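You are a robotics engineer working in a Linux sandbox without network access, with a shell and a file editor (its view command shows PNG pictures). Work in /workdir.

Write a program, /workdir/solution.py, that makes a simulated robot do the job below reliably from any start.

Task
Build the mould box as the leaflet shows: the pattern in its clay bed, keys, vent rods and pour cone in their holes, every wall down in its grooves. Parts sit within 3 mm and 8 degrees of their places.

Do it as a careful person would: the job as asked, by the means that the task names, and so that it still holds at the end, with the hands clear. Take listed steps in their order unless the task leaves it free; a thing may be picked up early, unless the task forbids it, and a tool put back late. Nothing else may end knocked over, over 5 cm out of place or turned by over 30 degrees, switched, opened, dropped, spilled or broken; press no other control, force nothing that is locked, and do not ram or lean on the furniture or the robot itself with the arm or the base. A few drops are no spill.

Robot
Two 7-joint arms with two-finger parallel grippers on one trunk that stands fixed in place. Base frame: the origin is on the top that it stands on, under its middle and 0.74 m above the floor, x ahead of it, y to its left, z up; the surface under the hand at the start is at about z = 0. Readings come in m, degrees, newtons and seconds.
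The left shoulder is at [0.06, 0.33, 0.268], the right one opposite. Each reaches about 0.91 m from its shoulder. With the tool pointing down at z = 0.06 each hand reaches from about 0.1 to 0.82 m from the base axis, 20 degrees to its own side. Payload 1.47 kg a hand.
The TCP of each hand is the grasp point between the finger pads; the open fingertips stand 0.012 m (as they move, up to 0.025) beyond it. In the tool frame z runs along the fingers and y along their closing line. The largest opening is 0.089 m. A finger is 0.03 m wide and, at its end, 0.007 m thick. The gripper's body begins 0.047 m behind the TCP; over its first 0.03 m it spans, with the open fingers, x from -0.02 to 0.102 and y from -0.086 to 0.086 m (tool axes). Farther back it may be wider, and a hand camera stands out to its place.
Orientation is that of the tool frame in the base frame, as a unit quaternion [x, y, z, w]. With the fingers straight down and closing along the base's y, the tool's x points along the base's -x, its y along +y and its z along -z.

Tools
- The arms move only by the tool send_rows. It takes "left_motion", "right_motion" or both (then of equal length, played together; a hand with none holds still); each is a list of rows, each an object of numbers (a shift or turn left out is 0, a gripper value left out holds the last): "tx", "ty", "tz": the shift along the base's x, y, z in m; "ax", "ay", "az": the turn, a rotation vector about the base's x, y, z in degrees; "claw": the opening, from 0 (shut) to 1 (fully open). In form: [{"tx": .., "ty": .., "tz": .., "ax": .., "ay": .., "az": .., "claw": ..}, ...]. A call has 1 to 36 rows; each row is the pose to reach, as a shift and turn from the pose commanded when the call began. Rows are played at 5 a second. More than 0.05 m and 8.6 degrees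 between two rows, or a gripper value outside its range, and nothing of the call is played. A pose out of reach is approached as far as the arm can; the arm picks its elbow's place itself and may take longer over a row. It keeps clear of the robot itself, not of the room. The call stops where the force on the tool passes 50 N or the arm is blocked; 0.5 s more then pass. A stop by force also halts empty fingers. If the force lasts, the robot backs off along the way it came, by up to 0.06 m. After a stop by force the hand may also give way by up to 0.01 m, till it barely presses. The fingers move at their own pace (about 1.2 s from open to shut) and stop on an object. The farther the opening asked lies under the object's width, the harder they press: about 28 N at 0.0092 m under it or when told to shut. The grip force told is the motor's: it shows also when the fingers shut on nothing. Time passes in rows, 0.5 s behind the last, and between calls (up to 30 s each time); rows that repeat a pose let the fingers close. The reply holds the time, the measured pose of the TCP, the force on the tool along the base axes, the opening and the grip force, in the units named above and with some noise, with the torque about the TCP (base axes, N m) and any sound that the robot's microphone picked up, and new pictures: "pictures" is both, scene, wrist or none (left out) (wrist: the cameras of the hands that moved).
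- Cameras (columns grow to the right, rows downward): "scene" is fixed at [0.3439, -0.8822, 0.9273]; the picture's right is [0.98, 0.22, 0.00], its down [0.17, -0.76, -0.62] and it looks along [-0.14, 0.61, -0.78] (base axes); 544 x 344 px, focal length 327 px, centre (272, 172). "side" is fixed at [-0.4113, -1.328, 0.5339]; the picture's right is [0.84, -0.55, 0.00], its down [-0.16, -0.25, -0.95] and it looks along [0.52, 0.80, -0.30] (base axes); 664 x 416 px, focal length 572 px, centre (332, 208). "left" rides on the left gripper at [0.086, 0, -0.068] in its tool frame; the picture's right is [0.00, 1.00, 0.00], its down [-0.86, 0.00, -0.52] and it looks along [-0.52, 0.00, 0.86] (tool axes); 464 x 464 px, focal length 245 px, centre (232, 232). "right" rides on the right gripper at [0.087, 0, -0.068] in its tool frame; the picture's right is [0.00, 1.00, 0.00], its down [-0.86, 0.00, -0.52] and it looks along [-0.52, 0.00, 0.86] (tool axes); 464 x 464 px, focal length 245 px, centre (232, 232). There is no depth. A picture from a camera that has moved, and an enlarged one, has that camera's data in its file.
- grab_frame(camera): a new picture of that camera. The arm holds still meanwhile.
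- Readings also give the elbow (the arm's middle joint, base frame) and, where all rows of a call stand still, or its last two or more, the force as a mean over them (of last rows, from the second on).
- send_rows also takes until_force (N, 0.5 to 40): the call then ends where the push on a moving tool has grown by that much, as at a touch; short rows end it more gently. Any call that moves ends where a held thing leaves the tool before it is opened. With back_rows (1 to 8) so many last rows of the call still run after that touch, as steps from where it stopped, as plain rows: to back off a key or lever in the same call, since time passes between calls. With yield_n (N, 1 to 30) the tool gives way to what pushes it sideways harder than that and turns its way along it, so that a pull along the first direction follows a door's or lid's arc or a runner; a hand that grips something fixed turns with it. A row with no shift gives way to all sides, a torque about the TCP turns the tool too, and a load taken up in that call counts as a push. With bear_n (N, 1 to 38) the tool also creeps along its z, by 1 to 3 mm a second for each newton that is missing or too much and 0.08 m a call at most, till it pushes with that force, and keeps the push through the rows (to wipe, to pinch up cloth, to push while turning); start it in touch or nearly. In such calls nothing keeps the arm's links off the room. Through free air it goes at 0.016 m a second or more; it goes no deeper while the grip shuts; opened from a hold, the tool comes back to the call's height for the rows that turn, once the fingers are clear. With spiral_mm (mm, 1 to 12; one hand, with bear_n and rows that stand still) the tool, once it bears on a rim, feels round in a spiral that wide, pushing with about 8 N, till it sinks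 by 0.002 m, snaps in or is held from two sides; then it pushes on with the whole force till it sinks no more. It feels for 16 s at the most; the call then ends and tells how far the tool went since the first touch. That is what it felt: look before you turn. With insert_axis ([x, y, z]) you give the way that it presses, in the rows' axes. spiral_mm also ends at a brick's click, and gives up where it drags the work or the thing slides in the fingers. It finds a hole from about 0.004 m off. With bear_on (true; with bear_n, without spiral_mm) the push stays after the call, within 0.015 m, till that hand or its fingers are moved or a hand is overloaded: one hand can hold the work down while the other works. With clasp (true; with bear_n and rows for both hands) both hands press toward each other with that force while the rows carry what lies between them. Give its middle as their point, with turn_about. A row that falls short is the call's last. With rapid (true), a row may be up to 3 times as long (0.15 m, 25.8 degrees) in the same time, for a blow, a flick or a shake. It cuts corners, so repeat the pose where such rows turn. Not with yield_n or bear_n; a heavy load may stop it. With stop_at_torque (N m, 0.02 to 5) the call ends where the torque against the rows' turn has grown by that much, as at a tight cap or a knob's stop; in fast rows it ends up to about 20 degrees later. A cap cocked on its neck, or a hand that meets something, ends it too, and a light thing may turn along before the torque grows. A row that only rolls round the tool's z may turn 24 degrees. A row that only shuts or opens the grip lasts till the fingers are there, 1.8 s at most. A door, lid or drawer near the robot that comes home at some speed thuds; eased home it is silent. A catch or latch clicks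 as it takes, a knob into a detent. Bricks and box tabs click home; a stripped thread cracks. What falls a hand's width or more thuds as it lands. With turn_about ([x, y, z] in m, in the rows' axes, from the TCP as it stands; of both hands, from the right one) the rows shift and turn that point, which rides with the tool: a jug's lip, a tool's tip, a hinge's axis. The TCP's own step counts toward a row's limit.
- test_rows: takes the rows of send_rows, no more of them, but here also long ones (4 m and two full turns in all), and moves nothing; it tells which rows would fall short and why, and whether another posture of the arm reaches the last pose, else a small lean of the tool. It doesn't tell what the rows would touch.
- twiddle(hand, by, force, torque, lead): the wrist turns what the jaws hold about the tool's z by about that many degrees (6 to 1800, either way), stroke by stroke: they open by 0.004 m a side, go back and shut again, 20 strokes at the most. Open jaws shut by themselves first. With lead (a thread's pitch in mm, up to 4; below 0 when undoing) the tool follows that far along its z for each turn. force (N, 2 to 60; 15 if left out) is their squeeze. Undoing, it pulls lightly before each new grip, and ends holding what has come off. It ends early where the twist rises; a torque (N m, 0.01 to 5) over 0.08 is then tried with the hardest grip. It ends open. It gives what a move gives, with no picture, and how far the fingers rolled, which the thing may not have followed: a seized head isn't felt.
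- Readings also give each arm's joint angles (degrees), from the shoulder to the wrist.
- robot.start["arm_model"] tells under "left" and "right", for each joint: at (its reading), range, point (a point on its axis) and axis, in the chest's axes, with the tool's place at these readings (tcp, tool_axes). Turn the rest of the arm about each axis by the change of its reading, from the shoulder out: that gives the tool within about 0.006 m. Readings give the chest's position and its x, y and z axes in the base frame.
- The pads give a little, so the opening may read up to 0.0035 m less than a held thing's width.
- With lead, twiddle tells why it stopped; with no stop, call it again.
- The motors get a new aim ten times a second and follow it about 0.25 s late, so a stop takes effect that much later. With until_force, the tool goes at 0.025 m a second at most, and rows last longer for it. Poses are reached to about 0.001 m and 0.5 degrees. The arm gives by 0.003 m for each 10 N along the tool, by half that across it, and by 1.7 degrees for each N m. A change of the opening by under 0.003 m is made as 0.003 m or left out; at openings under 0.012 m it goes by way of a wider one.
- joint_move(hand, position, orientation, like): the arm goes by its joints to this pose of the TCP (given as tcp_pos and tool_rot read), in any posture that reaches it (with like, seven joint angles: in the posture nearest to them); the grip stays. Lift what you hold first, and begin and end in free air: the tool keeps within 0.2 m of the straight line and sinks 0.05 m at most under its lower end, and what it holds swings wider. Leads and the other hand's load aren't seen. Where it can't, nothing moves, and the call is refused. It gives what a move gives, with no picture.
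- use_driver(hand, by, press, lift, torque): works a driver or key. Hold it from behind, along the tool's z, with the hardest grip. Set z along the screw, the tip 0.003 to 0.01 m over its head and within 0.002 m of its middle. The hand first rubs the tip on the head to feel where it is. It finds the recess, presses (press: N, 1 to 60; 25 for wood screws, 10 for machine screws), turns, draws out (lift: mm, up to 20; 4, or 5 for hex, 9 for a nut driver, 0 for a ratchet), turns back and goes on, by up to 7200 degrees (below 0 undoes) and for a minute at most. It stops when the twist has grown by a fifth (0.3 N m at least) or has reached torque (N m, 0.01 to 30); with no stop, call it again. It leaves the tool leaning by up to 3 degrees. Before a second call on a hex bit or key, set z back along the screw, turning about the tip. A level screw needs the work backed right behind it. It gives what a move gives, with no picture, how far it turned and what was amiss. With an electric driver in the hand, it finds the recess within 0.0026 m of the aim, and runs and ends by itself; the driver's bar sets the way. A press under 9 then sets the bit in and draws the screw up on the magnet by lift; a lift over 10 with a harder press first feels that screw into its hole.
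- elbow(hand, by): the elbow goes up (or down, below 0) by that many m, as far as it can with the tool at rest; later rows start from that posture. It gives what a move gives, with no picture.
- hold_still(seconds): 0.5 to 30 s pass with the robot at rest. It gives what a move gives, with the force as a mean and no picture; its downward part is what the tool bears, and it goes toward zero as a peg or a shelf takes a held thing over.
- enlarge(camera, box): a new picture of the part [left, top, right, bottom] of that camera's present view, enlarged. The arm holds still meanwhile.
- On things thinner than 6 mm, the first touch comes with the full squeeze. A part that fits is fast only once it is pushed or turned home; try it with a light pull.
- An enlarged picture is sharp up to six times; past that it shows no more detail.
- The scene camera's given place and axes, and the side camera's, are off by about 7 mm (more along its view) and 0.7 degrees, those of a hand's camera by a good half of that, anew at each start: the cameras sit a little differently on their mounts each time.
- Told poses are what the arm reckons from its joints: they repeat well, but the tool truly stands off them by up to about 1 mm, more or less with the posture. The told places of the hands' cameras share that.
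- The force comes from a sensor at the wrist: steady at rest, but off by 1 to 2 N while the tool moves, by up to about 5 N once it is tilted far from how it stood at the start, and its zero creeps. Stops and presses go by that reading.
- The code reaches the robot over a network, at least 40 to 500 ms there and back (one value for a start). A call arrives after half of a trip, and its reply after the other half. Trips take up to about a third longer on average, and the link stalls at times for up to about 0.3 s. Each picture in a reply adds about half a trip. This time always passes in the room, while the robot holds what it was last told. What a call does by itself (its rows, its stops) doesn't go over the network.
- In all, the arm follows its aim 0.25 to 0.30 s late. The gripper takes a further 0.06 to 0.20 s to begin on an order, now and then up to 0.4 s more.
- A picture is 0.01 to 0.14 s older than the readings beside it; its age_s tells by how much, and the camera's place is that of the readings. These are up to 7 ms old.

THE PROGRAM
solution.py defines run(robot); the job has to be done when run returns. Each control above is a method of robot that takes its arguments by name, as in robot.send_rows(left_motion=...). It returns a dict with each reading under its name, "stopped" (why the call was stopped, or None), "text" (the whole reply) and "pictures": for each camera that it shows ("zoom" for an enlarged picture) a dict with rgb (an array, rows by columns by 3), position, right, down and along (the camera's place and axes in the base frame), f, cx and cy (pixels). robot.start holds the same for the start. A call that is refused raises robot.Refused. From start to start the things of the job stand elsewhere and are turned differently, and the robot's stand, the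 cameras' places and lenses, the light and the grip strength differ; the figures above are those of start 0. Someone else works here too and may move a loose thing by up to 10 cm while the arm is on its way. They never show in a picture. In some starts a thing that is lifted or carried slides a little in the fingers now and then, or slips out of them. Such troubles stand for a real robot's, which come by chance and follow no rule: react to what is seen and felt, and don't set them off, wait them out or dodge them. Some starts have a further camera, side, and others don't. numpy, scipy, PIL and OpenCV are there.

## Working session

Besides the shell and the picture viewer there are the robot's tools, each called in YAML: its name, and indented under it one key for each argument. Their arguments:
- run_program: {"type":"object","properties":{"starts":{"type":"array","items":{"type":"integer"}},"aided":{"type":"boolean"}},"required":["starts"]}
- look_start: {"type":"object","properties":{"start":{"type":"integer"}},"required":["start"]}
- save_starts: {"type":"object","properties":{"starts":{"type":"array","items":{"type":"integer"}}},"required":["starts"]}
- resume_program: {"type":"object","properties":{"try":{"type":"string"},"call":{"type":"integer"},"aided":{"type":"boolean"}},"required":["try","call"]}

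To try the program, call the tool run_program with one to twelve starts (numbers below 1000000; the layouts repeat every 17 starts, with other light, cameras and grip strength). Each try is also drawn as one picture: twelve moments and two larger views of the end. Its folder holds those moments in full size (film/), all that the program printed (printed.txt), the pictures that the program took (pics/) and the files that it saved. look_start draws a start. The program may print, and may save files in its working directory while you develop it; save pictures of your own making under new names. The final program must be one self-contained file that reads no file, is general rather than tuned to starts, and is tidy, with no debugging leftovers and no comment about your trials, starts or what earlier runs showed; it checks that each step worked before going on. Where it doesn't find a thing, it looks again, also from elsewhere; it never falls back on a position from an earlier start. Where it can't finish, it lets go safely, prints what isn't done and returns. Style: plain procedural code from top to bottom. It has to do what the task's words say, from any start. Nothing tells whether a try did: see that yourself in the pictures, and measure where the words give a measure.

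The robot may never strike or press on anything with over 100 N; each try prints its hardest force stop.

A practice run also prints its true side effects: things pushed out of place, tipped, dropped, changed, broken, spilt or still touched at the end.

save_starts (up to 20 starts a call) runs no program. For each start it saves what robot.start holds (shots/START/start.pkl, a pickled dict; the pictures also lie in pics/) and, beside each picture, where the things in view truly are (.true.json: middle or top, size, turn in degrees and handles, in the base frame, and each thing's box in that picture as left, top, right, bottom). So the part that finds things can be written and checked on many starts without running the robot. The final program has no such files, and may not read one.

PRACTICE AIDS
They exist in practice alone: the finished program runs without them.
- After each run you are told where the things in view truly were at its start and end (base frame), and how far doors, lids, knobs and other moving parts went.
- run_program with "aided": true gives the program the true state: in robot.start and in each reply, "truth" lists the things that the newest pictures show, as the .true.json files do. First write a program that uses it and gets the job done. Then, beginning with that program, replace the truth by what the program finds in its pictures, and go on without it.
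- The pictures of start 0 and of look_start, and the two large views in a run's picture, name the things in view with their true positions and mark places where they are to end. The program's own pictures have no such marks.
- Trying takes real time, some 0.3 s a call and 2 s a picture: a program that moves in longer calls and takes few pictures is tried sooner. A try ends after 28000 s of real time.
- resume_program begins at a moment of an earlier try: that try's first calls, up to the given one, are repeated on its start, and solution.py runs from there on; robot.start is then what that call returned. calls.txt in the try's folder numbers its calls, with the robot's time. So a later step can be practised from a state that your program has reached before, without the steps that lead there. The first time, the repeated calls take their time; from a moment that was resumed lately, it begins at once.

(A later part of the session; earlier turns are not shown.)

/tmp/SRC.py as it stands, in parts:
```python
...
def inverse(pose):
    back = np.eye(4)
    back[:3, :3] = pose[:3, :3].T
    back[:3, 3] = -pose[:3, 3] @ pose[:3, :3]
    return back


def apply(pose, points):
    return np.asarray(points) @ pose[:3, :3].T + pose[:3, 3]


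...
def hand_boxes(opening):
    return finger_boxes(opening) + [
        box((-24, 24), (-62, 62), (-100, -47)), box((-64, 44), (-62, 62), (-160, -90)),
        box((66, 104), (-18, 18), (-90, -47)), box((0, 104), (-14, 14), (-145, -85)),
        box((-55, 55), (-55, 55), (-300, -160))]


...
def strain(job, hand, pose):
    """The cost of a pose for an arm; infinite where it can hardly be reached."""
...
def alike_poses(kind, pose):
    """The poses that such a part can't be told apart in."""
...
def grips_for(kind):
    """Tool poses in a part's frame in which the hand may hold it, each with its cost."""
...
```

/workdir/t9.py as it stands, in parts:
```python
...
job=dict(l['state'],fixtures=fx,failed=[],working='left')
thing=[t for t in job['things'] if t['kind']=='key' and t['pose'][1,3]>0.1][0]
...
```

```bash
cd /workdir && cat src/h_job.py src/x_dev.py
```

```text
# ---------------------------------------------------------------- looking the table over

STATIONS = [(70, 0.37), (30, 0.37), (-10, 0.37), (-42, 0.37), (-68, 0.37), (-35, 0.55), (5, 0.53)]
PATIENCE = 8


def begin(robot):
    """All that the program knows about the robot and the work."""
    job = dict(robot=robot, now={}, mount={hand: np.eye(4) for hand in HANDS}, cast={hand: np.zeros(2) for hand in HANDS},
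               calibrated=set(), surveys=0, board=None, things=[], fixtures=np.zeros((0, 3)), working=None, load=None,
               failed=[], setbacks=collections.Counter())
    note(job, robot.start)
    job["aim"] = {hand: measured(job, hand) for hand in HANDS}
    job["bracket"] = {hand: inverse(told_pose(robot.start["pictures"][hand])) @ measured(job, hand) for hand in HANDS}
    job["places"] = [dict(kind=kind, pose=pose_of(np.array(foot) * MM, turn), depth=depth * MM, filled=False)
                     for kind, foot, turn, depth in PLACES]
    return job


def open_count(job, kind):
    return sum(place["kind"] == kind and not place["filled"] for place in job["places"])


def pieces_of(parts):
    return [piece for kind, pose in parts for piece in placed_shape(kind, pose)]


def go_to_look(job, hand, poses):
    """Takes the open hand to the first of these poses that is free and in reach; returns whether there was one."""
    park(job, other(hand))
    for pose in poses:
        if (clearance(job["fixtures"], pose, hand_boxes(FULL_OPENING)) > 0.01
                and in_reach(job, hand, route_from_here(job, hand, pose), FULL_OPENING)):
            travel(job, hand, pose, FULL_OPENING)
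            return True
    return False


def look_from_stations(job, hand):
    """Shots of the whole table from high up; each survey takes them from other places."""
    turn, outward = (-90, -50, -120)[job["surveys"] % 3], (0, 0.04, -0.05)[job["surveys"] % 3]
    return [look(job, hand) for bearing, radius in STATIONS
            if go_to_look(job, hand, [station(hand, bearing, radius + outward, turn=turn), station(hand, bearing)])]


def look_around(job, hand, point, size=None):
    """Close shots of a point, each with the wrist turned differently; with a size, enlarged ones as well."""
    offset, side, shots = point - SHOULDER[hand], SIDE[hand], []
    radius, bearing = np.clip(np.hypot(*offset[:2]), 0.25, 0.58), max(side * heading(offset), -58)
    for turn in (-110, 0, 110):
        poses = [station(hand, bearing, radius, height, turn, 0) for height in (0.2, 0.28)]
        if go_to_look(job, hand, [shifted(pose, -0.04 * pose[:3, 0]) for pose in poses]):
            shots.append(look(job, hand))
            if size:
                shots.append(look_closer(job, shots[-1], point + size * np.vstack([np.eye(3), -np.eye(3)])))
    return shots


def nearer_hand(point):
    return min(HANDS, key=lambda hand: abs(np.hypot(*(point - SHOULDER[hand])[:2]) - 0.35))


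def board_features(job, shot, hidden=()):
    """What shows where the board is: its clay, its plate and its posts, as far as other parts leave them free."""
    parts = known_parts(job)
    usable = shot["free"] & ~covered(shot, pieces_of(parts + list(hidden)), 1.0)
    clay = [apply(job["board"], piece) for piece in BOARD_SHAPE[1:]]
    features = [(shot, usable, clay_edges, "green"),
                (shot, usable & ~covered(shot, clay, 1.0), outline_of(BOARD_SHAPE[:1]), "dark")]
    usable = shot["free"] & ~covered(shot, pieces_of([part for part in parts if part[0] in WALLS] + list(hidden)), 1.0)
    for place in job["places"]:
        if place["kind"] == "post" and place["filled"]:
            upper = apply(place["pose"], box((-12.9, 12.9), (-12.9, 12.9), (14, 88)))
            features.append((shot, usable, outline_of([upper]), "orange"))
    return features


def locate_board(job, shots):
    """Finds the board from the green of its clay, or again where it was."""
    guesses, fits = board_guesses(shots), []
    if job["board"] is not None:
        guesses = [job["board"]] + [guess for guess in guesses if guess[:3, 0] @ job["board"][:3, 0] > 0]
    for guess in guesses:
        features = [feature for shot in best_views(shots, guess[:3, 3], 3, 0.08)
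                    for feature in board_features(dict(job, board=guess), shot)]
        fits.append(fit_pose(features, guess, guess, level_spread(0.01, 5), 0.008))
    pose, score = max(fits, key=lambda fit: fit[1], default=(None, 0))
    DEV('locate', scores=np.array([fit[1] for fit in fits]).round(2))  #dev
    if score < 0.35:
        raise Trouble("the board is not to be seen")
    job["board"] = pose


def check_board(job, shots, hidden=(), near=None):
    """Corrects the board's pose from close shots; with near, only from what lies around that point."""
    def around(outline):
        def part(shot, pose):
            points, normals = outline(shot, pose)
            keep = np.linalg.norm((apply(pose, points) - near)[:, :2], axis=1) < 0.125
            return points[keep], normals[keep]

        return outline if near is None else part

    features = [(shot, usable, around(outline), colour) for view in shots
                for shot, usable, outline, colour in board_features(job, view, hidden)]
    pose, score = fit_pose(features, job["board"], job["board"], level_spread(0.001, 0.4), 0.003)
    DEV('board', shots=shots, before=job["board"], pose=pose, score=score, hidden=hidden, near=near)  #dev
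    if score < 0.4:
        raise Trouble("the board is not where it was")
    job["board"] = pose


def inspect(job, shots, places):
    """Sees whether these places hold their parts. A part that stands proud of its place counts as a loose one."""
    for place in places:
        kind, seat = place["kind"], seat_of(job, place)
        others = pieces_of(part for part in known_parts(job, place) if kind not in WALLS or part[0] != "post")
        features = [(shot, shot["free"] & ~covered(shot, others, 1.0), over_clay(part_outline(kind)), PARTS[kind]["colour"])
                    for shot in shots]
        if sum(sample(usable, project(shot, apply(seat, outline(shot, seat)[0]))).mean()
               for shot, usable, outline, _ in features) < 0.3:
            DEV('unseen', kind=kind)  #dev
            continue
        pose, score = seat, 0.0
        if overlap(shots, kind, seat) > 0.08:
            pose, score = fit_height(features, seat, pose_of(middle(kind, seat)), np.arange(0, place["depth"] + 0.002, 0.004))
        place["filled"] = score > 0.45 and is_near(pose, seat, 0.0025, 4)
        if score > 0.45 and not place["filled"]:
            job["things"].append(dict(kind=kind, pose=shifted(seat, pose[:3, 3] - seat[:3, 3]), studied=False))
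        DEV('inspect', shots=shots if len(shots) == 1 else [], kind=kind, before=seat, pose=pose, score=score, filled=place["filled"])  #dev


def take_stock(job, shots, allowed):
    """Adds the parts that are not accounted for to the loose things, as far as the shots show them in allowed space."""
    def fresh(colour):
        known = pieces_of(part for part in known_parts(job) if PARTS[part[0]]["colour"] == colour)
        return [dict(shot, counts=~covered(shot, known, 0.01 * shot["f"])) for shot in shots]

    missing = {kind: open_count(job, kind) - sum(thing["kind"] == kind for thing in job["things"]) for kind in PARTS}
    found = [(kind, pose) for kind in PARTS if kind not in WALLS and missing[kind] > 0
             for pose in find_coloured(fresh(PARTS[kind]["colour"]), kind, missing[kind], allowed)]
    if any(missing[kind] > 0 for kind in WALLS):
        found += find_walls(fresh("white"), missing, allowed)
    found = [dict(kind=kind, pose=pose, studied=False) for kind, pose in found]
    job["things"] += found
    return found


def survey(job):
    """Looks the whole table over: the board, what is built in, what lies about, and what is in the way."""
    for hand in sorted(HANDS, key=lambda hand: -SIDE[hand] * measured(job, hand)[1, 3]):
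        park(job, hand)
    job["things"] = []
    job["surveys"] += 1
    far = {hand: look_from_stations(job, hand) for hand in HANDS}
    for hand in set(HANDS) - job["calibrated"]:
        job["cast"][hand][:] = table_cast(far[hand])
    locate_board(job, far["left"] + far["right"])
    close = []
    for hand in HANDS[::-1]:
        own = look_around(job, hand, job["board"][:3, 3])
        if hand not in job["calibrated"]:
            score = calibrate(job, hand, far[hand], own) if len(own) > 1 else 0.0
            DEV('calibrated', hand=hand, score=score, views=len(own), mount=np.r_[job["mount"][hand][:3, 3] / MM, turn_of(job["mount"][hand])].round(1))  #dev
            if score < 0.6:
                raise Trouble("the board does not look as expected")
            job["calibrated"].add(hand)
        close += own
    shots = far["left"] + far["right"] + close
    DEV('stations', shots=shots, board=job["board"])  #dev
    check_board(job, close)
    inspect(job, close, job["places"])
    job["heights"] = find_fixtures(shots, job["board"])
    job["fixtures"] = fixture_points(job["heights"])
    take_stock(job, shots, job["heights"] < 0.03)
    DEV('survey')  #dev


def study(job, thing):
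    """Looks at a part from close by and from several sides, and notes what is truly there."""
    point, length = middle(thing["kind"], thing["pose"]), PARTS[thing["kind"]]["length"]
    job["things"] = [another for another in job["things"] if another is not thing]
    shots = look_around(job, nearer_hand(point), point, length / 2 + 0.03)
    near = np.linalg.norm(GRID - point[:2], axis=2) < length / 2 + 0.12
    found = take_stock(job, shots, near & (job["heights"] < 0.03)) if shots else []
    DEV('study', shots=shots, kind=thing["kind"], before=thing["pose"], found=found)  #dev
    if not found:
        raise Trouble(f"the {thing['kind']} is not where it was")
    for new in found:
        new["studied"] = np.linalg.norm(middle(new["kind"], new["pose"]) - point) < 0.03


# ---------------------------------------------------------------- picking a part up

def with_grooves(shot, pose):
    """A standing post's pose, turned so that its grooves lie where the picture shows notches in its top."""
    def tone(side, points):
        return np.log(sample(shot["rgb"], project(shot, apply(side, [(x * MM, y * MM, 0.088) for x, y in points]))) + 8)

    sides, notches = turned(pose, (0, 90, 180, 270)), []
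    for side in sides:
        face = np.median(tone(side, [(0, 0), (3, 0), (9, 8), (9, -8), (3, 5), (3, -5)]), axis=0)
        notches.append(np.linalg.norm(tone(side, itertools.product((8, 9.5, 11), (-1.8, 0, 1.8))) - face, axis=1).mean())
    DEV('notches', values=np.round(notches, 2))  #dev
    return sides[np.minimum(notches, np.roll(notches, -1)).argmax()]


def check_thing(job, hand, thing):
    """Looks at a part from where the hand is and corrects its pose; returns whether it is as expected."""
    kind, shot = thing["kind"], look(job, hand)
    turning = 0 if kind in ROUND and is_plumb(thing["pose"]) else 10
    pose, score = fit_part([shot], kind, thing["pose"], level_spread(0.006, turning), 0.006)
    DEV('check', shots=[shot], kind=kind, before=thing["pose"], pose=pose, score=score)  #dev
    if score < (0.4 if thing["studied"] else 0.62):
        return False
    thing["pose"] = with_grooves(shot, pose) if kind == "post" and is_upright(pose) else pose
    return True


def nearest_alike(kind, pose, like):
    """Of the poses that a part can't be told apart in, the one nearest to like."""
    if kind in ROUND and is_plumb(pose):
        return shifted(like, pose[:3, 3] - like[:3, 3])
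    return min(alike_poses(kind, pose), key=lambda alike: gap_between(alike, like)[1])


def is_as_supplied(thing):
    """Whether a part stands as it was laid out, rather than as it has fallen."""
    kind, pose = thing["kind"], thing["pose"]
    height, slope = PARTS[kind]["rests"][0]
    return (abs(apply(pose, [0, 0, PARTS[kind]["bulk"]])[2] - height * MM) < 0.001
            and abs(pose[2, 2] - np.cos(np.radians(slope))) < 0.001)


def next_plan(job, kind):
    """A plan for a part of this kind; those nearest to the board go first."""
    for thing in [thing for thing in job["things"] if thing["kind"] == kind]:
        if not is_as_supplied(thing) and not thing["studied"] and kind not in WALLS:
            study(job, thing)
    things = [thing for thing in job["things"] if thing["kind"] == kind]
    for thing in sorted(things, key=lambda thing: np.linalg.norm((middle(kind, thing["pose"]) - job["board"][:3, 3])[:2])):
        plan = plan_for(job, thing)
        if plan:
            return plan
    raise Trouble(f"there is no way to grip the {kind}" if things else f"the {kind} is not to be seen")


def approach(job, kind):
    """Brings a hand over a part of this kind, sees it there, and returns the plan for it."""
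    for _ in range(6):
        plan = next_plan(job, kind)
        hand, thing, pick = plan["hand"], plan["thing"], plan["pick"]
        DEV('plan', kind=kind, plan=plan)  #dev
        travel(job, hand, hover_over(kind, pick["pose"], pick["tool"]), pick["opening"])
        if check_thing(job, hand, thing):
            pose = nearest_alike(kind, thing["pose"], pick["pose"])
            if is_near(pose, pick["pose"], 0.003, 5):
                pick.update(pose=pose, tool=pose @ inverse(pick["pose"]) @ pick["tool"])
                return plan
        elif thing["studied"]:
            raise Trouble(f"the {kind} is not where it was")
        else:
            study(job, thing)
    raise Trouble(f"the {kind} does not keep still")


def is_holding(job, hand, kind):
    return abs(opening_of(job, hand) - PARTS[kind]["width"] + 0.0005) < 0.003


def pick_up(job, plan):
    """Lowers the fingers round the part by feel, shuts them and draws it up."""
    hand, kind, pick = plan["hand"], plan["thing"]["kind"], plan["pick"]
    move(job, hand, shifted(hover_over(kind, pick["pose"], pick["tool"]), UP * (0.008 - HOVER)))
    if feel(job, hand, pick["tool"], 5) > 0.004:
        job["failed"].append((hand, pick["tool"]))
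        raise Trouble(f"the fingers met something beside the {kind}")
    set_opening(job, hand, 0.0)
    off = inverse(measured(job, hand)) @ pick["tool"]
    DEV('gripped', hand=hand, change=off)  #dev
    if not is_holding(job, hand, kind):
        set_opening(job, hand, pick["opening"])
        job["failed"].append((hand, pick["tool"]))
        raise Trouble(f"the fingers missed the {kind}")
    held = pose_of(off[:3, 3] * (1, 0, 1), turn_of(off) * (0, 1, 0)) @ inverse(pick["tool"]) @ pick["pose"]
    job["load"] = dict(hand=hand, kind=kind, held=held, origin=dict(place=None, pose=pick["pose"], depth=0.025))
    job["things"] = [thing for thing in job["things"] if thing is not plan["thing"]]
    rise(job, hand, 0.03, 0.01)


# ---------------------------------------------------------------- putting a part in its place

def check_load(job, shot):
    """Corrects the pose of the held part in the hand from an enlarged picture: it may have slid down."""
    load = job["load"]
    kind, tool = load["kind"], shot["tool"]
    close = look_closer(job, shot, np.vstack(pieces_of([(kind, tool @ load["held"]), (kind, shifted(tool @ load["held"], -0.02 * UP))])))
    outlines = [outline_of(PARTS[kind]["shape"])] + [face_of(kind, UP)] * (kind in WALLS) + [face_of(kind, tool[:3, 0])] * (kind == "post")
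    features = [(close, close["free"] | True, outline, PARTS[kind]["colour"]) for outline in outlines]
    pivot = pose_of(apply(tool, [0, 0, 0.015]), (0, 0, heading(tool[:3, 1]) + 90))
    pose, score = fit_height(features, tool @ load["held"], pivot, -np.arange(0, 0.03, 0.004))
    DEV('held', shots=[close], kind=kind, before=tool @ load["held"], pose=pose, score=score, pivot=pivot)  #dev
    if score > 0.4:
        load["held"] = inverse(tool) @ pose


def carry_over(job, target):
    """Carries the held part over a target and looks at both; returns the tool's pose that puts it there."""
    load = job["load"]
    hand, kind = load["hand"], load["kind"]
    travel(job, hand, shifted(target["pose"] @ inverse(load["held"]), UP * (target["depth"] + HOVER)))
    if not is_holding(job, hand, kind):
        raise Trouble(f"the {kind} slipped out of the fingers")
    shot = look(job, hand)
    check_load(job, shot)
    if target["place"]:
        seat = inverse(job["board"]) @ target["pose"]
        check_board(job, [shot], [(kind, shot["tool"] @ load["held"])], middle(kind, target["pose"]))
        target["pose"] = job["board"] @ seat
    home = target["pose"] @ inverse(load["held"])
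    move(job, hand, shifted(home, UP * (target["depth"] + 0.006)))
    return home


def let_go(job):
    load, job["load"] = job["load"], None
    set_opening(job, load["hand"], PARTS[load["kind"]]["width"] + 0.006)
    rise(job, load["hand"], 0.06, 0.02)


def put_down(job, target):
    """Stands the held part on the table, or back where it came from."""
    hand, kind = job["load"]["hand"], job["load"]["kind"]
    short = feel(job, hand, shifted(carry_over(job, target), -0.008 * UP), 5) - 0.008
    DEV('down', kind=kind, short=short)  #dev
    let_go(job)
    job["things"].append(dict(kind=kind, pose=target["pose"], studied=False))


def put_in(job, target):
    """Lowers the held part into its place by feel, lets go and sees that it sits right."""
    hand, kind, place = job["load"]["hand"], job["load"]["kind"], target["place"]
    for _ in range(3):
        home = carry_over(job, target)
        gap = release_gap(job, kind, target, home)
        feel(job, hand, shifted(home, UP * (gap or -0.006)), 8)
        DEV('put', hand=hand, kind=kind, home=home, gap=gap)  #dev
        if measured(job, hand)[2, 3] > home[2, 3] + gap + 0.002:
            send(job, hand, [job["aim"][hand]] * 10, bear_n=12, spiral_mm=3, insert_axis=[0, 0, -1])
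            DEV('spiral', hand=hand, kind=kind, home=home, gap=gap)  #dev
        if measured(job, hand)[2, 3] < home[2, 3] + max(gap + 0.002, min(place["depth"] - 0.005, 0.012)):
            break
        DEV('again')  #dev
    else:
        job["failed"].append((hand, home))
        raise Trouble(f"the {kind} does not go in")
    let_go(job)
    place["filled"], shot = True, look(job, hand)
    inspect(job, [shot], [place])
    if place["filled"] and kind == "post":
        place["filled"] = is_near(with_grooves(shot, target["pose"]), target["pose"], 0.001, 10)
    if not place["filled"]:
        raise Trouble(f"the {kind} does not sit right")


# ---------------------------------------------------------------- the job

def transfer(job, kind):
    """Takes one part of this kind to its place, or to where it can be gripped better."""
    plan = approach(job, kind)
    pick_up(job, plan)
    if plan["put"]["place"]:
        put_in(job, plan["put"])
    else:
        job["setbacks"][kind] += 0.5
        put_down(job, plan["put"])


def clear_hands(job):
    """After a step has failed: puts back what is still held, or else sets it down below, and lifts the hand."""
    troubles, load = (Trouble, job["robot"].Refused), job["load"]
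    if load and is_holding(job, load["hand"], load["kind"]):
        with contextlib.suppress(*troubles):
            put_down(job, load["origin"])
    if job["load"] and is_holding(job, load["hand"], load["kind"]):
        aim = job["aim"][load["hand"]]
        with contextlib.suppress(*troubles):
            feel(job, load["hand"], shifted(aim, -aim[2, 3] * UP), 5)
        with contextlib.suppress(*troubles):
            let_go(job)
    job["load"] = None
    for hand in HANDS:
        with contextlib.suppress(*troubles):
            rise(job, hand, max(0.0, 0.2 - measured(job, hand)[2, 3]), 0.025)


def next_kind(job):
    """The first kind in the leaflet's order that is still wanted and not given up. Walls need all the posts."""
    return next((kind for kind in PARTS if open_count(job, kind) and job["setbacks"][kind] < PATIENCE
                 and not (kind in WALLS and open_count(job, "post"))), None)


def check_work(job):
    """Looks the box over from several sides; returns whether nothing more can be done."""
    centre = job["board"][:3, 3]
    shots = look_around(job, job["working"], centre)
    check_board(job, shots)
    inspect(job, shots, job["places"])
    DEV('final', shots=shots)  #dev
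    if next_kind(job):
        raise Trouble(f"a {next_kind(job)} does not sit right")


def run(robot):
    job = begin(robot)
    DEV('begin', job=job)  #dev
    step = "survey"
    while step and job["setbacks"][step] < PATIENCE:
        try:
            if step == "survey":
                survey(job)
            elif step == "check":
                check_work(job)
            else:
                transfer(job, step)
            step = None if step == "check" else next_kind(job) or "check"
        except (Trouble, robot.Refused) as trouble:
            print(f"{step}: {trouble}; looking again")
            DEV('trouble', text=f"{step}: {trouble}")  #dev
            job["setbacks"][step] += 1
            clear_hands(job)
            step = "survey"
    for hand in HANDS:
        with contextlib.suppress(Trouble, robot.Refused):
            park(job, hand)
    left = [f"{open_count(job, kind)} x {kind}" for kind in PARTS if open_count(job, kind)]
    print("Not in place: " + ", ".join(left) if left else "The mould box is built.")


import pickle, time, traceback
_LOG = []
_J = {'n': 0, 't': 0, 'events': []}
_OUT = open('dev.txt', 'w')
_NAME = {'small bottle pattern': 'pattern', 'mould key': 'key', 'vent rod': 'rod', 'pour cone': 'cone', 'corner post': 'post', 'short box wall': 'short wall', 'long box wall': 'long wall'}
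def _p(*a): _OUT.write(' '.join(str(x) for x in a) + '\n'); _OUT.flush()
def _pack(s):
    if 'packed' not in s:
        d = {k: v for k, v in s.items() if k not in ('maps', 'rgb', 'free', 'counts')}
        d['jpg'] = cv2.imencode('.jpg', s['rgb'].astype(np.uint8), [cv2.IMWRITE_JPEG_QUALITY, 96, cv2.IMWRITE_JPEG_SAMPLING_FACTOR, cv2.IMWRITE_JPEG_SAMPLING_FACTOR_444])[1]
        d['freep'] = np.packbits(s['free']); s['packed'] = d
    return dict(s['packed'], pose=s['pose'])
def _d(a, b, frame=None):
    R = np.eye(3) if frame is None else frame[:3, :3]
    o = b[:3, 3] if frame is None else frame[:3, 3]
    m = a @ inverse(b)
    return f"{((apply(m, o) - o) @ R / MM).round(1).tolist()} {(turn_of(m) @ R).round(1).tolist()}"
def _true(kind, pose):
    ts = [t for t in _J.get('truth') or [] if _NAME.get(t['name']) == kind]
    if not ts: return ''
    c = middle(kind, pose); t = min(ts, key=lambda t: np.linalg.norm(t['centre'] - c))
    return f"true-est {((t['centre'] - c) / MM).round(1).tolist()} tilt {t['tilt']}"
class _Spy:
    def __init__(s, robot): s.r = robot; s.Refused = robot.Refused; s.start = robot.start; _J['truth'] = robot.start.get('truth')
    def __getattr__(s, name):
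        def call(**kw):
            _J['n'] += 1
            r = getattr(s.r, name)(**kw)
            if r.get('truth') and r.get('pictures'): _J['truth'] = r['truth']
            if 't' in r: _J['t'] = r['t']
            if name == 'send_rows':
                _J['text'] = r['text']
                snd = [l for l in r['text'].split('\n') if any(w in l for w in ('sound', 'thud', 'heard', 'click'))]
                if snd or (r.get('stopped') and 'as was asked' not in r['stopped']):
                    h = 'left' if 'left_motion' in kw else 'right'
                    _p('   !!', _J['n'], r['stopped'], snd, r[h + '_tcp_pos'])
            return r
        return call
def DEV(tag, **kw):
    if tag == 'begin': _J['job'] = kw['job']; return
    job = _J['job']; head = f"[{_J['n']} t{_J['t']:.0f}] {tag}"
    k = kw.get('kind')
    def thing(t): return f"{t['kind']} {middle(t['kind'], t['pose']).round(3).tolist()} axis {t['pose'][:3, 2].round(2).tolist()} {_true(t['kind'], t['pose'])}"
    if tag == 'survey':
        _p(head, len(job['things']), 'filled', sum(p['filled'] for p in job['places']), 'cpu', round(time.process_time()))
        for t in job['things']:
            if not is_as_supplied(t): _p('   odd', thing(t))
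        kw = dict(fixtures=job['fixtures'].astype(np.float16))
    elif tag == 'study': _p(head, k, [thing(t) for t in kw['found']]); _J['events'].append('study ' + k)
    elif tag == 'plan':
        p = kw['plan']; _p(head, k, p['hand'], 'cost %.1f' % p['cost'], around_base(p['hand'], p['pick']['tool']).round(2).tolist(), '->', around_base(p['hand'], p['put']['tool']).round(2).tolist(), '' if p['put']['place'] else 'RELAY', 'play %.0f' % ((p['pick']['opening'] - PARTS[k]['width']) / MM), 'cpu', round(time.process_time()))
        kw = dict(kind=k, hand=p['hand'], pick=dict(p['pick']), put=dict(p['put'], place=None))
    elif tag == 'check': _p(head, _d(kw['pose'], kw['before']), 'q %.2f' % kw['score'], _true(k, kw['pose']))
    elif tag == 'gripped': _p(head, opening_of(job, kw['hand']), job['now'][kw['hand'] + '_gripper_force'], _d(kw['change'], np.eye(4)))
    elif tag == 'board': _p(head, _d(kw['pose'], kw['before']), 'q %.2f' % kw['score'])
    elif tag == 'held': _p(head, _d(kw['pose'], kw['before'], kw['pivot']), 'q %.2f' % kw['score'], _true(k, kw['pose']))
    elif tag in ('put', 'spiral'):
        _p(head, k, 'short %.1f' % ((measured(job, kw['hand'])[2, 3] - kw['home'][2, 3] - kw['gap']) / MM), _d(measured(job, kw['hand']), kw['home']), job['now'][kw['hand'] + '_ft_force'], _J['text'].split('\n')[0][:230] if tag == 'spiral' else '')
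        if tag == 'spiral': _J['events'].append('spiral ' + k)
    elif tag == 'inspect':
        if kw['score'] or kw['shots']: _p(head, k, kw['filled'], _d(kw['pose'], kw['before']), 'q %.2f' % kw['score'], _true(k, kw['pose']))
    else: _p(head, {a: (np.round(b, 4).tolist() if isinstance(b, (float, np.ndarray)) and np.size(b) < 9 else b) for a, b in kw.items() if isinstance(b, (str, int, float, bool)) or (isinstance(b, np.ndarray) and b.size < 9)})
    if tag in ('down', 'again'): _J['events'].append(tag)
    if 'shots' in kw: kw['shots'] = [_pack(s) for s in kw['shots']]
    _LOG.append(dict(kw, tag=tag, n=_J['n'], truth=_J['truth'], now=dict(job['now']), state=dict(board=job['board'], things=[dict(t) for t in job['things']], places=[dict(p) for p in job['places']])))
_run0 = run
def run(robot):
    try: _run0(_Spy(robot))
    except Exception: _p(traceback.format_exc()); raise
    finally:
        print('calls', _J['n'], 't', round(_J['t']), 'cpu', round(time.process_time()), dict(collections.Counter(_J['events'])))
        pickle.dump(_LOG, open('log.pkl', 'wb'))
```

```bash
cd /workdir && cat dev.py ed.py t9.py summ.py && ls runs | tail -30
```

```text
import pickle,glob,sys,time
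import numpy as np
from PIL import Image
SRC=''.join(open(f).read() for f in sorted(glob.glob('/workdir/src/[a-w]_*.py')))
exec(compile(SRC,'/tmp/SRC.py','exec'))
def DEV(*a,**k): pass
open('/tmp/SRC.py','w').write(SRC)
NAME={'small bottle pattern':'pattern','mould key':'key','vent rod':'rod','pour cone':'cone','corner post':'post','short box wall':'short wall','long box wall':'long wall'}
def true_pose(t):
    k=NAME[t['name']]; T=pose_of(t['centre'],(0,0,t['yaw']))@pose_of(turn=(0,t['tilt'],0))@pose_of((0,0,-PARTS[k]['length']/2)); return k,T
def show(ims,cols,name='view/s.png',size=None,labels=None):
    out=[]
    for i,im in enumerate(ims):
        im=np.asarray(im)
        if im.ndim==2: im=np.dstack([im*255.]*3)
        im=np.clip(im,0,255).astype(np.uint8)
        if size: im=cv2.resize(im,(size,int(size*im.shape[0]/im.shape[1])),interpolation=cv2.INTER_AREA if size<im.shape[1] else cv2.INTER_CUBIC)
        im=np.ascontiguousarray(im)
        if labels: cv2.putText(im,str(labels[i]),(3,13),0,0.42,(255,255,0),1,cv2.LINE_AA)
        out.append(im)
    while len(out)%cols: out.append(out[0]*0)
    Image.fromarray(np.vstack([np.hstack(out[i:i+cols]) for i in range(0,len(out),cols)])).save(name)
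RUNS=['runs/008_start13']+[f'runs/009_start{s}' for s in (17,18,20,25,27,29)]
def load(run):
    L=pickle.load(open(run+'/log.pkl','rb'))
    job=dict(mount={h:np.eye(4) for h in HANDS},cast={h:np.zeros(2) for h in HANDS})
    st=L[0]['start']; job['now']=st; job['bracket']={h:inverse(told_pose(st['pictures'][h]))@measured(job,h) for h in HANDS}
    shots=[]
    for l in L:
        if 'st' not in l: shots.append(None); continue
        job['now']=l['st']; s=make_shot(job,l['hand'],l['pic']); s['tag']=l['tag']; s['truth']=l.get('truth'); shots.append(s)
    return job,L,shots
def set_cast(job,shots):
    g=np.array([(x,y,0) for x in np.arange(.15,.5,.01) for y in np.arange(-.4,.4,.01)])
    for h in HANDS:
        v=[]
        for t in shots:
            if t and t['hand']==h and t['f']<300:
                a,bb,l=log_colour(t); uv=project(t,g); ok=sample(t['free'],uv)>.99; v.append(np.c_[sample(a,uv),sample(bb,uv)][ok])
        if v: job['cast'][h][:]=np.median(np.vstack(v),0)
def draw(shot,pose,outline,colour,reach=0.001,k=2,crop=None,gain=1.3):
    im=cv2.resize(np.clip(shot['rgb']*gain,0,255).astype(np.uint8),None,fx=k,fy=k,interpolation=cv2.INTER_CUBIC)
    pts,n=outline; uv=project(shot,apply(pose,pts))
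    off,w=trace(shot,uv,n,max(2,reach/pixel_size(shot,pose[:3,3])),colour,np.ones_like(shot['free']))
    for p,ww in zip(uv,w):
        cv2.circle(im,tuple(np.int32(((p+.5)*k-.5)*16)),10,(255,255,0) if ww>.25 else (255,0,255),-1,cv2.LINE_AA,4)
    if crop:
        c=((uv.min(0)+uv.max(0))/2*k).astype(int); r=int(np.ptp(uv,axis=0).max()*k*crop/2)+4
        im=cv2.getRectSubPix(im,(2*r,2*r),tuple(map(float,c)))
    return im
def compare(kind,pose,truth):
    best=None
    for t in truth:
        if NAME.get(t['name'])==kind:
            k,T=true_pose(t); d=(middle(k,pose)-middle(k,T))*1000
            a=np.degrees(np.arccos(np.clip(pose[:3,2]@T[:3,2],-1,1)))
            y=heading(pose[:3,0])-t['yaw']; y=(y+45)%90-45 if kind=='post' else (y+90)%180-90 if kind in WALLS else 0
            if best is None or np.linalg.norm(d)<best[0]: best=(np.linalg.norm(d),d.round(1).tolist(),round(float(a),1),round(float(y),1))
    return best[1:] if best else None
def unpack(d):
    s=dict(d,maps={},counts=True); s['rgb']=cv2.imdecode(d['jpg'],1).astype(np.float32); n=s['rgb'].shape[0]
    s['free']=np.unpackbits(d['freep'])[:n*s['rgb'].shape[1]].reshape(n,-1)>0; return s
def log_of(run):
    if not run.startswith('runs'): run=f'runs/{run}'
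    return pickle.load(open(run+'/log.pkl','rb'))

def draw_features(F,pose,k=2,gain=1.3):
    s=F[0][0]; im=cv2.resize(np.clip(s['rgb']*gain,0,255).astype(np.uint8),None,fx=k,fy=k,interpolation=cv2.INTER_CUBIC)
    for shot,usable,outline,colour in F:
        m=match_edges(shot,pose,outline(shot,pose),colour,.001,usable)
        if m:
            for p,ww,e in zip(project(shot,apply(pose,m['points'])),m['weights'],misfit(m,pose)):
                cv2.circle(im,tuple(np.int32(((p+.5)*k-.5)*16)),12,(255,0,255) if ww<.25 else (255,255,0) if abs(e)<.0005 else (0,255,255),-1,cv2.LINE_AA,4)
    return im
def sub(f,*pairs):
    p='/workdir/src/'+f+'.py' if '.' not in f else '/workdir/'+f; s=open(p).read()
    for a,b in zip(pairs[::2],pairs[1::2]):
        assert a in s,('missing',f,a[:70]); s=s.replace(a,b)
    open(p,'w').write(s)
def between(f,start,end,new):
    p='/workdir/src/'+f+'.py'; s=open(p).read(); a=s.index(start); b=len(s) if end is None else s.index(end,a+1)
    open(p,'w').write(s[:a]+new+s[b:])
from dev import *
np.set_printoptions(linewidth=200,suppress=True,precision=4)
L=log_of('013_start0')
print([ '%.0e'%np.abs(l['state']['board'][:3,:3]@l['state']['board'][:3,:3].T-np.eye(3)).max() for l in L if l['tag']=='board'])
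L=log_of('013_start1')
fx=[l for l in L if l['tag']=='survey'][0]['fixtures'].astype(float)
l=[l for l in L if l['tag']=='study' and l['n']==196][0]
job=dict(l['state'],fixtures=fx,failed=[],working='left')
thing=[t for t in job['things'] if t['kind']=='key' and t['pose'][1,3]>0.1][0]
ob=obstacles_for(job,thing)
spot=pose_of((0.42,0.2,0))
for grip,c in grips_for('key'):
    t=np.degrees(np.arctan2(grip[2,0],-grip[2,2]))
    for p in alike_poses('key',thing['pose']):
        T=p@grip
        s=[strain(job,h,T) for h in HANDS]
        if min(s)<np.inf:
            low=apply(T,np.array(hand_boxes(.027)))[...,2].min(1); low2=apply(spot@grip,np.array(hand_boxes(.015)))[...,2].min(1)
            print(round(t),'pick tilt',around_base('left',T)[4].round(),np.round(s,1),crowding(ob,T,[.027]),(low*1000).round(),'put',(low2*1000).round())
import json,pickle,sys
for s in range(17):
    d=pickle.load(open(f'shots/{s}/start.pkl','rb'))
    t=json.load(open(f'shots/{s}/pics/000_scene.true.json'))['things']
    print('==',s,list(d['pictures']),d['left_tcp_pos'],d['right_tcp_pos'],d['left_tool_rot'],d['right_tool_rot'], d['chest position'], d['pictures']['scene']['position'])
    from collections import OrderedDict
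    g=OrderedDict()
    for x in t:
        g.setdefault((x['name'],tuple(x['size']),x['tilt'],tuple(x['foot_top_z'])),[]).append((x['centre'][0],x['centre'][1],int(x['yaw'])))
    for k,v in g.items(): print('  ',k[0],k[1],k[2],k[3],*v)
002_start1
003_start9
004_start9
005_start9
006_start9
007_start0
007_start13
007_start3
008_start13
009_start17
009_start18
009_start20
009_start25
009_start27
009_start29
010_start9
011_start0
011_start2
011_start3
011_start4
011_start5
011_start6
012_start9
013_start0
013_start1
013_start12
013_start7
014_start12
```

View /workdir/start0/pics/000_scene.png

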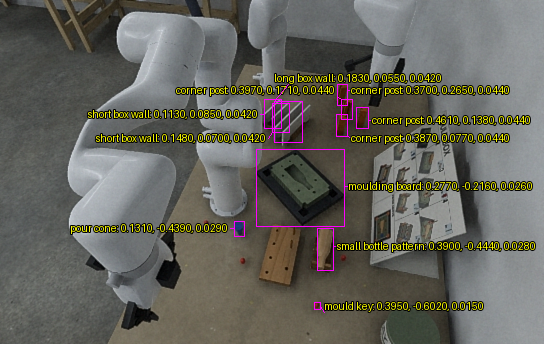

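```bash
cd /workdir && python3 t9.py 2>&1 | tail -40; cat runs/013_start1/dev.txt | sed -n 1,60p | cut -c1-220
```

```text
['3e-16', '1e-15', '3e-15', '1e-14', '3e-14', '9e-14', '3e-13', '8e-13', '2e-12', '7e-12', '2e-11', '7e-11', '2e-10', '6e-10', '2e-09', '5e-09', '5e-08', '4e-07', '1e-06', '1e-05', '1e-04', '9e-04', '8e-03', '7e-02', '2e-01', '5e-01']
-35 pick tilt 55.0 [5.2 8.1] inf [ 12. -15.  -5. -15.  -5.  19.  11.  93.  61.  59.] put [ 51.  12.  22.  12.  22.  66.  90.  20.  51. 141.]
35 pick tilt -55.0 [inf 8.1] inf [ 12. -15.  -5. -15.  -5.  19.  28. -46. -24.  59.] put [ 51.  12.  22.  12.  22.  66.  78. 118. 111. 141.]
-35 pick tilt 55.0 [4.8 7.5] inf [ 28.   1.  11.   1.  11.  36.  27. 109.  77.  75.] put [ 43.   3.  14.   3.  14.  58.  81.  12.  43. 132.]
35 pick tilt -55.0 [inf 7.4] inf [ 28.   1.  11.   1.  11.  36.  44. -30.  -8.  75.] put [ 43.   3.  14.   3.  14.  58.  70. 109. 102. 132.]
-45 pick tilt 45.0 [3.2 5.3] inf [ 35.   1.  12.   1.  12.  46.  48. 110.  90. 104.] put [ 35.   1.  12.   1.  12.  46.  62. -10.  16. 104.]
45 pick tilt -45.0 [inf 5.3] inf [ 35.   1.  12.   1.  12.  46.  62. -11.  16. 104.] put [ 35.   1.  12.   1.  12.  46.  48. 110.  90. 104.]
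-55 pick tilt 35.0 [2.4 3.8] inf [ 40.   1.  12.   1.  12.  55.  67. 107. 100. 130.] put [ 28.   0.  11.   0.  11.  35.  43. -31.  -9.  74.]
55 pick tilt -35.0 [inf 3.8] inf [ 40.   1.  12.   1.  12.  55.  79.   9.  40. 130.] put [ 28.   0.  11.   0.  11.  35.  27. 109.  76.  74.]
-90 pick tilt 0.0 [0.  1.1] 0.0 [ 50.   2.  10.   2.  10.  73. 116.  73. 111. 186.] put [  1.   1.   8.   1.   8.  -7. -27. -87. -87. -38.]
90 pick tilt 0.0 [inf 1.1] 0.0 [ 50.   2.  10.   2.  10.  73. 116.  73. 111. 186.] put [  1.   1.   8.   1.   8.  -7. -47.  83.  17. -38.]
-135 pick tilt -45.0 [3.  4.4] inf [ 30.  -4.   7.  -4.   7.  41.  58. -15.  12.  99.] put [ -69.  -29.  -24.  -29.  -24.  -89. -145. -138. -177. -252.]
-125 pick tilt -35.0 [2.4 3.6] 0.0 [ 38.  -2.   9.  -2.   9.  53.  76.   7.  38. 127.] put [ -57.  -24.  -18.  -24.  -18.  -75. -126. -135. -166. -215.]
125 pick tilt 35.0 [inf 3.6] 0.0 [ 38.  -2.   9.  -2.   9.  53.  65. 104.  97. 127.] put [ -57.  -24.  -18.  -24.  -18.  -75. -142.    5.  -81. -215.]
135 pick tilt 45.0 [inf 4.4] inf [ 30.  -4.   7.  -4.   7.  41.  43. 105.  85.  99.] put [ -69.  -29.  -24.  -29.  -24.  -89. -160.  -18. -104. -252.]
[45 t57] locate {'scores': [0.66, 0.75, 0.02, 0.02, 0.01, 0.02]}
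[54 t72] calibrated {'hand': 'right', 'score': 0.9985, 'views': 3, 'mount': [5.2, 3.1, 2.1, 0.5, -0.1, 0.1]}
[64 t94] calibrated {'hand': 'left', 'score': 0.999, 'views': 3, 'mount': [-2.1, 1.2, -3.7, -0.3, 0.3, -0.3]}
[64 t94] stations {}
[64 t94] board [0.3, -0.0, 0.0] [0.0, 0.0, -0.0] q 0.99
[64 t94] wall {'kind': 'long wall', 'at': [0.256, 0.26], 'score': 0.94}
[64 t94] wall {'kind': 'long wall', 'at': [0.291, 0.275], 'score': 1.0}
[64 t94] wall {'kind': 'short wall', 'at': [0.22, 0.246], 'score': 0.99}
[64 t94] wall {'kind': 'short wall', 'at': [0.187, 0.232], 'score': 0.87}
[64 t94] survey 16 filled 0 cpu 25
   odd key [0.311, -0.393, 0.007] axis [0.93, -0.36, 0.0] true-est [1.9, -0.4, -0.4] tilt 90
[67 t124] plan pattern right cost 5.0 [0.34, 2.19, 0.04, 66.66, 0.0] -> [0.42, 45.24, 0.07, 46.39, 0.0]  play 12 cpu 25
[69 t128] check [1.2, -0.5, -0.0] [0.0, 0.0, -0.2] q 0.93 true-est [-0.3, 0.9, -0.0] tilt 90
[72 t135] gripped 0.04 28.5 [0.9, 0.7, -0.3] [-0.1, -0.2, -0.0]
[76 t140] held [0.1, -0.2, -0.0] [0.0, -0.3, 0.1] q 0.66 true-est [0.3, 0.7, -0.1] tilt 91
[76 t140] board [0.3, -0.5, 0.0] [0.0, 0.0, -0.1] q 0.98
[78 t144] put pattern short 0.1 [0.2, -0.0, 8.8] [-0.1, 0.0, -0.0] [-0.6, -0.3, -0.1] 
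[81 t148] inspect pattern True [0.3, 0.0, 0.0] [0.0, -0.0, -0.0] q 0.99 true-est [-0.7, 1.1, -0.6] tilt 90
[93 t162] study key ['key [0.312, -0.393, 0.007] axis [0.93, -0.36, 0.0] true-est [1.2, -0.2, -0.4] tilt 90']
[95 t162] plan key right cost 0.9 [0.34, 21.62, 0.04, 23.38, 0.0] -> [0.42, 36.62, 0.08, -35.06, -0.0]  play 12 cpu 28
[97 t171] check [1.2, -0.3, 0.0] [0.0, 0.0, 0.0] q 0.94 true-est [0.2, 0.4, 0.5] tilt 0
[100 t177] gripped 0.0148 27.9 [-0.4, -0.0, -0.5] [0.3, -0.0, 0.0]
[104 t182] held [-0.2, 0.0, -0.3] [-0.0, 0.1, -0.0] q 0.89 true-est [0.5, 0.1, 0.5] tilt 0
[104 t182] board [-0.2, 0.5, 0.0] [0.0, 0.0, -0.1] q 0.98
[106 t187] put key short -0.2 [0.7, 0.2, -0.2] [-0.0, -0.2, 0.2] [-0.4, -0.1, 0.6] 
[109 t190] inspect key True [0.1, 0.0, 0.4] [-0.0, -0.0, -0.0] q 1.00 true-est [0.7, 0.7, 0.1] tilt 0
[111 t190] plan key right cost 3.0 [0.21, 65.68, 0.04, -5.68, 0.0] -> [0.36, 43.33, 0.08, -41.83, 0.0]  play 12 cpu 29
[113 t195] check [0.0, 0.0, 0.0] [0.0, 0.0, 0.0] q 0.00 true-est [69.0, 67.2, -6.5] tilt 90
[126 t218] study key ['key [0.216, -0.068, 0.007] axis [-0.72, -0.7, 0.0] true-est [0.9, -0.5, 0.6] tilt 90']
[139 t242] study key ['key [0.217, -0.068, 0.007] axis [-0.71, -0.71, 0.0] true-est [0.4, -0.3, 0.6] tilt 90']
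[141 t242] plan key right cost 20.0 [0.3, 59.29, 0.03, -14.33, 0.0] -> [0.61, 53.71, 0.03, 11.01, 0.0] RELAY play 12 cpu 32
[143 t248] check [0.6, -0.3, 0.0] [-0.0, 0.0, -2.0] q 0.99 true-est [0.2, -0.4, 0.6] tilt 90
[146 t254] gripped 0.0148 28.2 [-0.2, -0.2, -0.5] [0.0, -0.1, -0.1]
[150 t260] held [-0.3, -0.0, -0.1] [-0.0, -0.1, 0.0] q 0.85 true-est [-0.8, 0.8, 0.4] tilt 90
[152 t264] down {'kind': 'key', 'short': -0.0002}
[168 t290] study key ['key [0.421, 0.163, 0.007] axis [-0.42, -0.91, 0.0] true-est [0.6, 0.6, -0.4] tilt 90']
[169 t290] test {'hand': 'left', 'end': [0.3979, -25.1139, 0.0144, -89.9484, 0.0], 'rows': 35, 'why': '(row 25: joint 2, 7 at its end (1 is at the shoulder); short by 0.001 '}
[171 t290] plan key left cost 18.9 [0.4, -25.11, 0.03, 90.05, -0.0] -> [0.38, -19.89, 0.03, -14.29, -0.0] RELAY play 12 cpu 34
[173 t295] check [0.0, -0.1, 0.0] [0.0, -0.0, -1.2] q 0.97 true-est [0.9, 0.6, -0.4] tilt 90
[176 t301] gripped 0.0148 27.4 [0.0, 0.6, -0.5] [-0.1, 0.1, 0.0]
[180 t308] held [0.0, 0.0, -0.4] [0.0, -0.0, -0.0] q 0.86 true-est [0.0, -0.1, -0.2] tilt 90
[182 t311] down {'kind': 'key', 'short': -0.0004}
[196 t329] study key ['key [0.423, 0.197, 0.007] axis [-0.83, 0.56, 0.0] true-est [0.9, 0.9, -0.4] tilt 90']
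[198 t329] plan key left cost 18.6 [0.38, -20.02, 0.03, -13.96, 0.0] -> [0.38, -19.89, 0.03, -14.29, -0.0] RELAY play 12 cpu 36
[200 t337] check [0.2, 0.2, 0.0] [-0.0, 0.0, 1.1] q 0.99 true-est [0.9, 1.0, -0.4] tilt 90
[203 t342] gripped 0.0148 27.7 [0.5, -0.0, -0.2] [0.2, -0.2, -0.0]
[207 t345] held [-0.1, 0.1, -0.0] [0.0, -0.1, -0.0] q 0.88 true-est [0.7, -0.1, -0.3] tilt 90
[209 t348] down {'kind': 'key', 'short': -0.0}
[223 t366] study key ['key [0.423, 0.198, 0.007] axis [-0.83, 0.56, 0.0] true-est [0.7, 0.4, -0.4] tilt 90']
[225 t366] plan key left cost 18.6 [0.38, -19.93, 0.03, -14.44, -0.0] -> [0.38, -19.89, 0.03, -14.29, -0.0] RELAY play 12 cpu 38
[227 t374] check [0.2, 0.6, 0.0] [0.0, 0.0, 1.4] q 0.99 true-est [0.6, 0.1, -0.4] tilt 90
[230 t380] gripped 0.0148 27.5 [-0.2, 0.2, 0.2] [0.0, -0.0, -0.1]
[234 t382] held [0.1, -0.1, -0.3] [-0.0, -0.1, -0.1] q 0.85 true-est [-0.1, 0.1, 0.0] tilt 90
[236 t386] down {'kind': 'key', 'short': -0.0004}
[250 t403] study key ['key [0.423, 0.197, 0.007] axis [-0.82, 0.57, 0.0] true-est [1.0, 0.9, -0.4] tilt 90']
[252 t403] plan key left cost 18.6 [0.38, -20.01, 0.03, -14.69, -0.0] -> [0.38, -19.89, 0.03, -14.29, -0.0] RELAY play 12 cpu 41
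[254 t412] check [-0.0, 0.2, 0.0] [0.0, 0.0, 0.5] q 1.00 true-est [1.1, 0.7, -0.4] tilt 90
[257 t417] gripped 0.0148 28.2 [-0.1, 0.1, -0.1] [0.2, -0.1, 0.0]
[261 t420] held [0.1, -0.1, -0.6] [-0.0, -0.0, -0.1] q 0.83 true-est [1.1, 0.1, -0.2] tilt 90
[263 t424] down {'kind': 'key', 'short': -0.0007}
```

```bash
cd /workdir && cat >> t9.py <<'E'
print('----')
for grip,c in grips_for('key'):
    t=np.degrees(np.arctan2(grip[2,0],-grip[2,2]))
    for p in alike_poses('key',thing['pose']):
        T=p@grip
        if strain(job,'left',T)<np.inf:
            for pts in ob:
                loc=apply(inverse(T),pts)
                for i,b in enumerate(hand_boxes(.027)):
                    g=np.linalg.norm(np.maximum(np.maximum(b.min(0)-loc,loc-b.max(0)),0),axis=1)
                    if g.min()<.001: print(round(t),i,pts[g.argmin()].round(3),(g<.001).sum())
print(job['board'][:3,3])
E
python3 t9.py | sed -n '/----/,$p'
```

```text
----
-35 0 [0.326 0.198 0.032] 246
-35 5 [0.329 0.189 0.029] 1115
-35 6 [0.274 0.224 0.015] 3866
-35 9 [0.256 0.268 0.075] 582
-35 0 [0.326 0.198 0.055] 91
-35 5 [0.329 0.189 0.078] 609
-35 6 [0.274 0.224 0.035] 2349
-35 9 [0.255 0.271 0.078] 41
-45 0 [0.326 0.198 0.075] 9
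-45 5 [0.329 0.189 0.078] 189
-45 6 [0.274 0.224 0.064] 681
-55 5 [0.329 0.189 0.078] 7
-55 6 [0.316 0.222 0.078] 107
[ 0.3562 -0.0426  0.    ]
```

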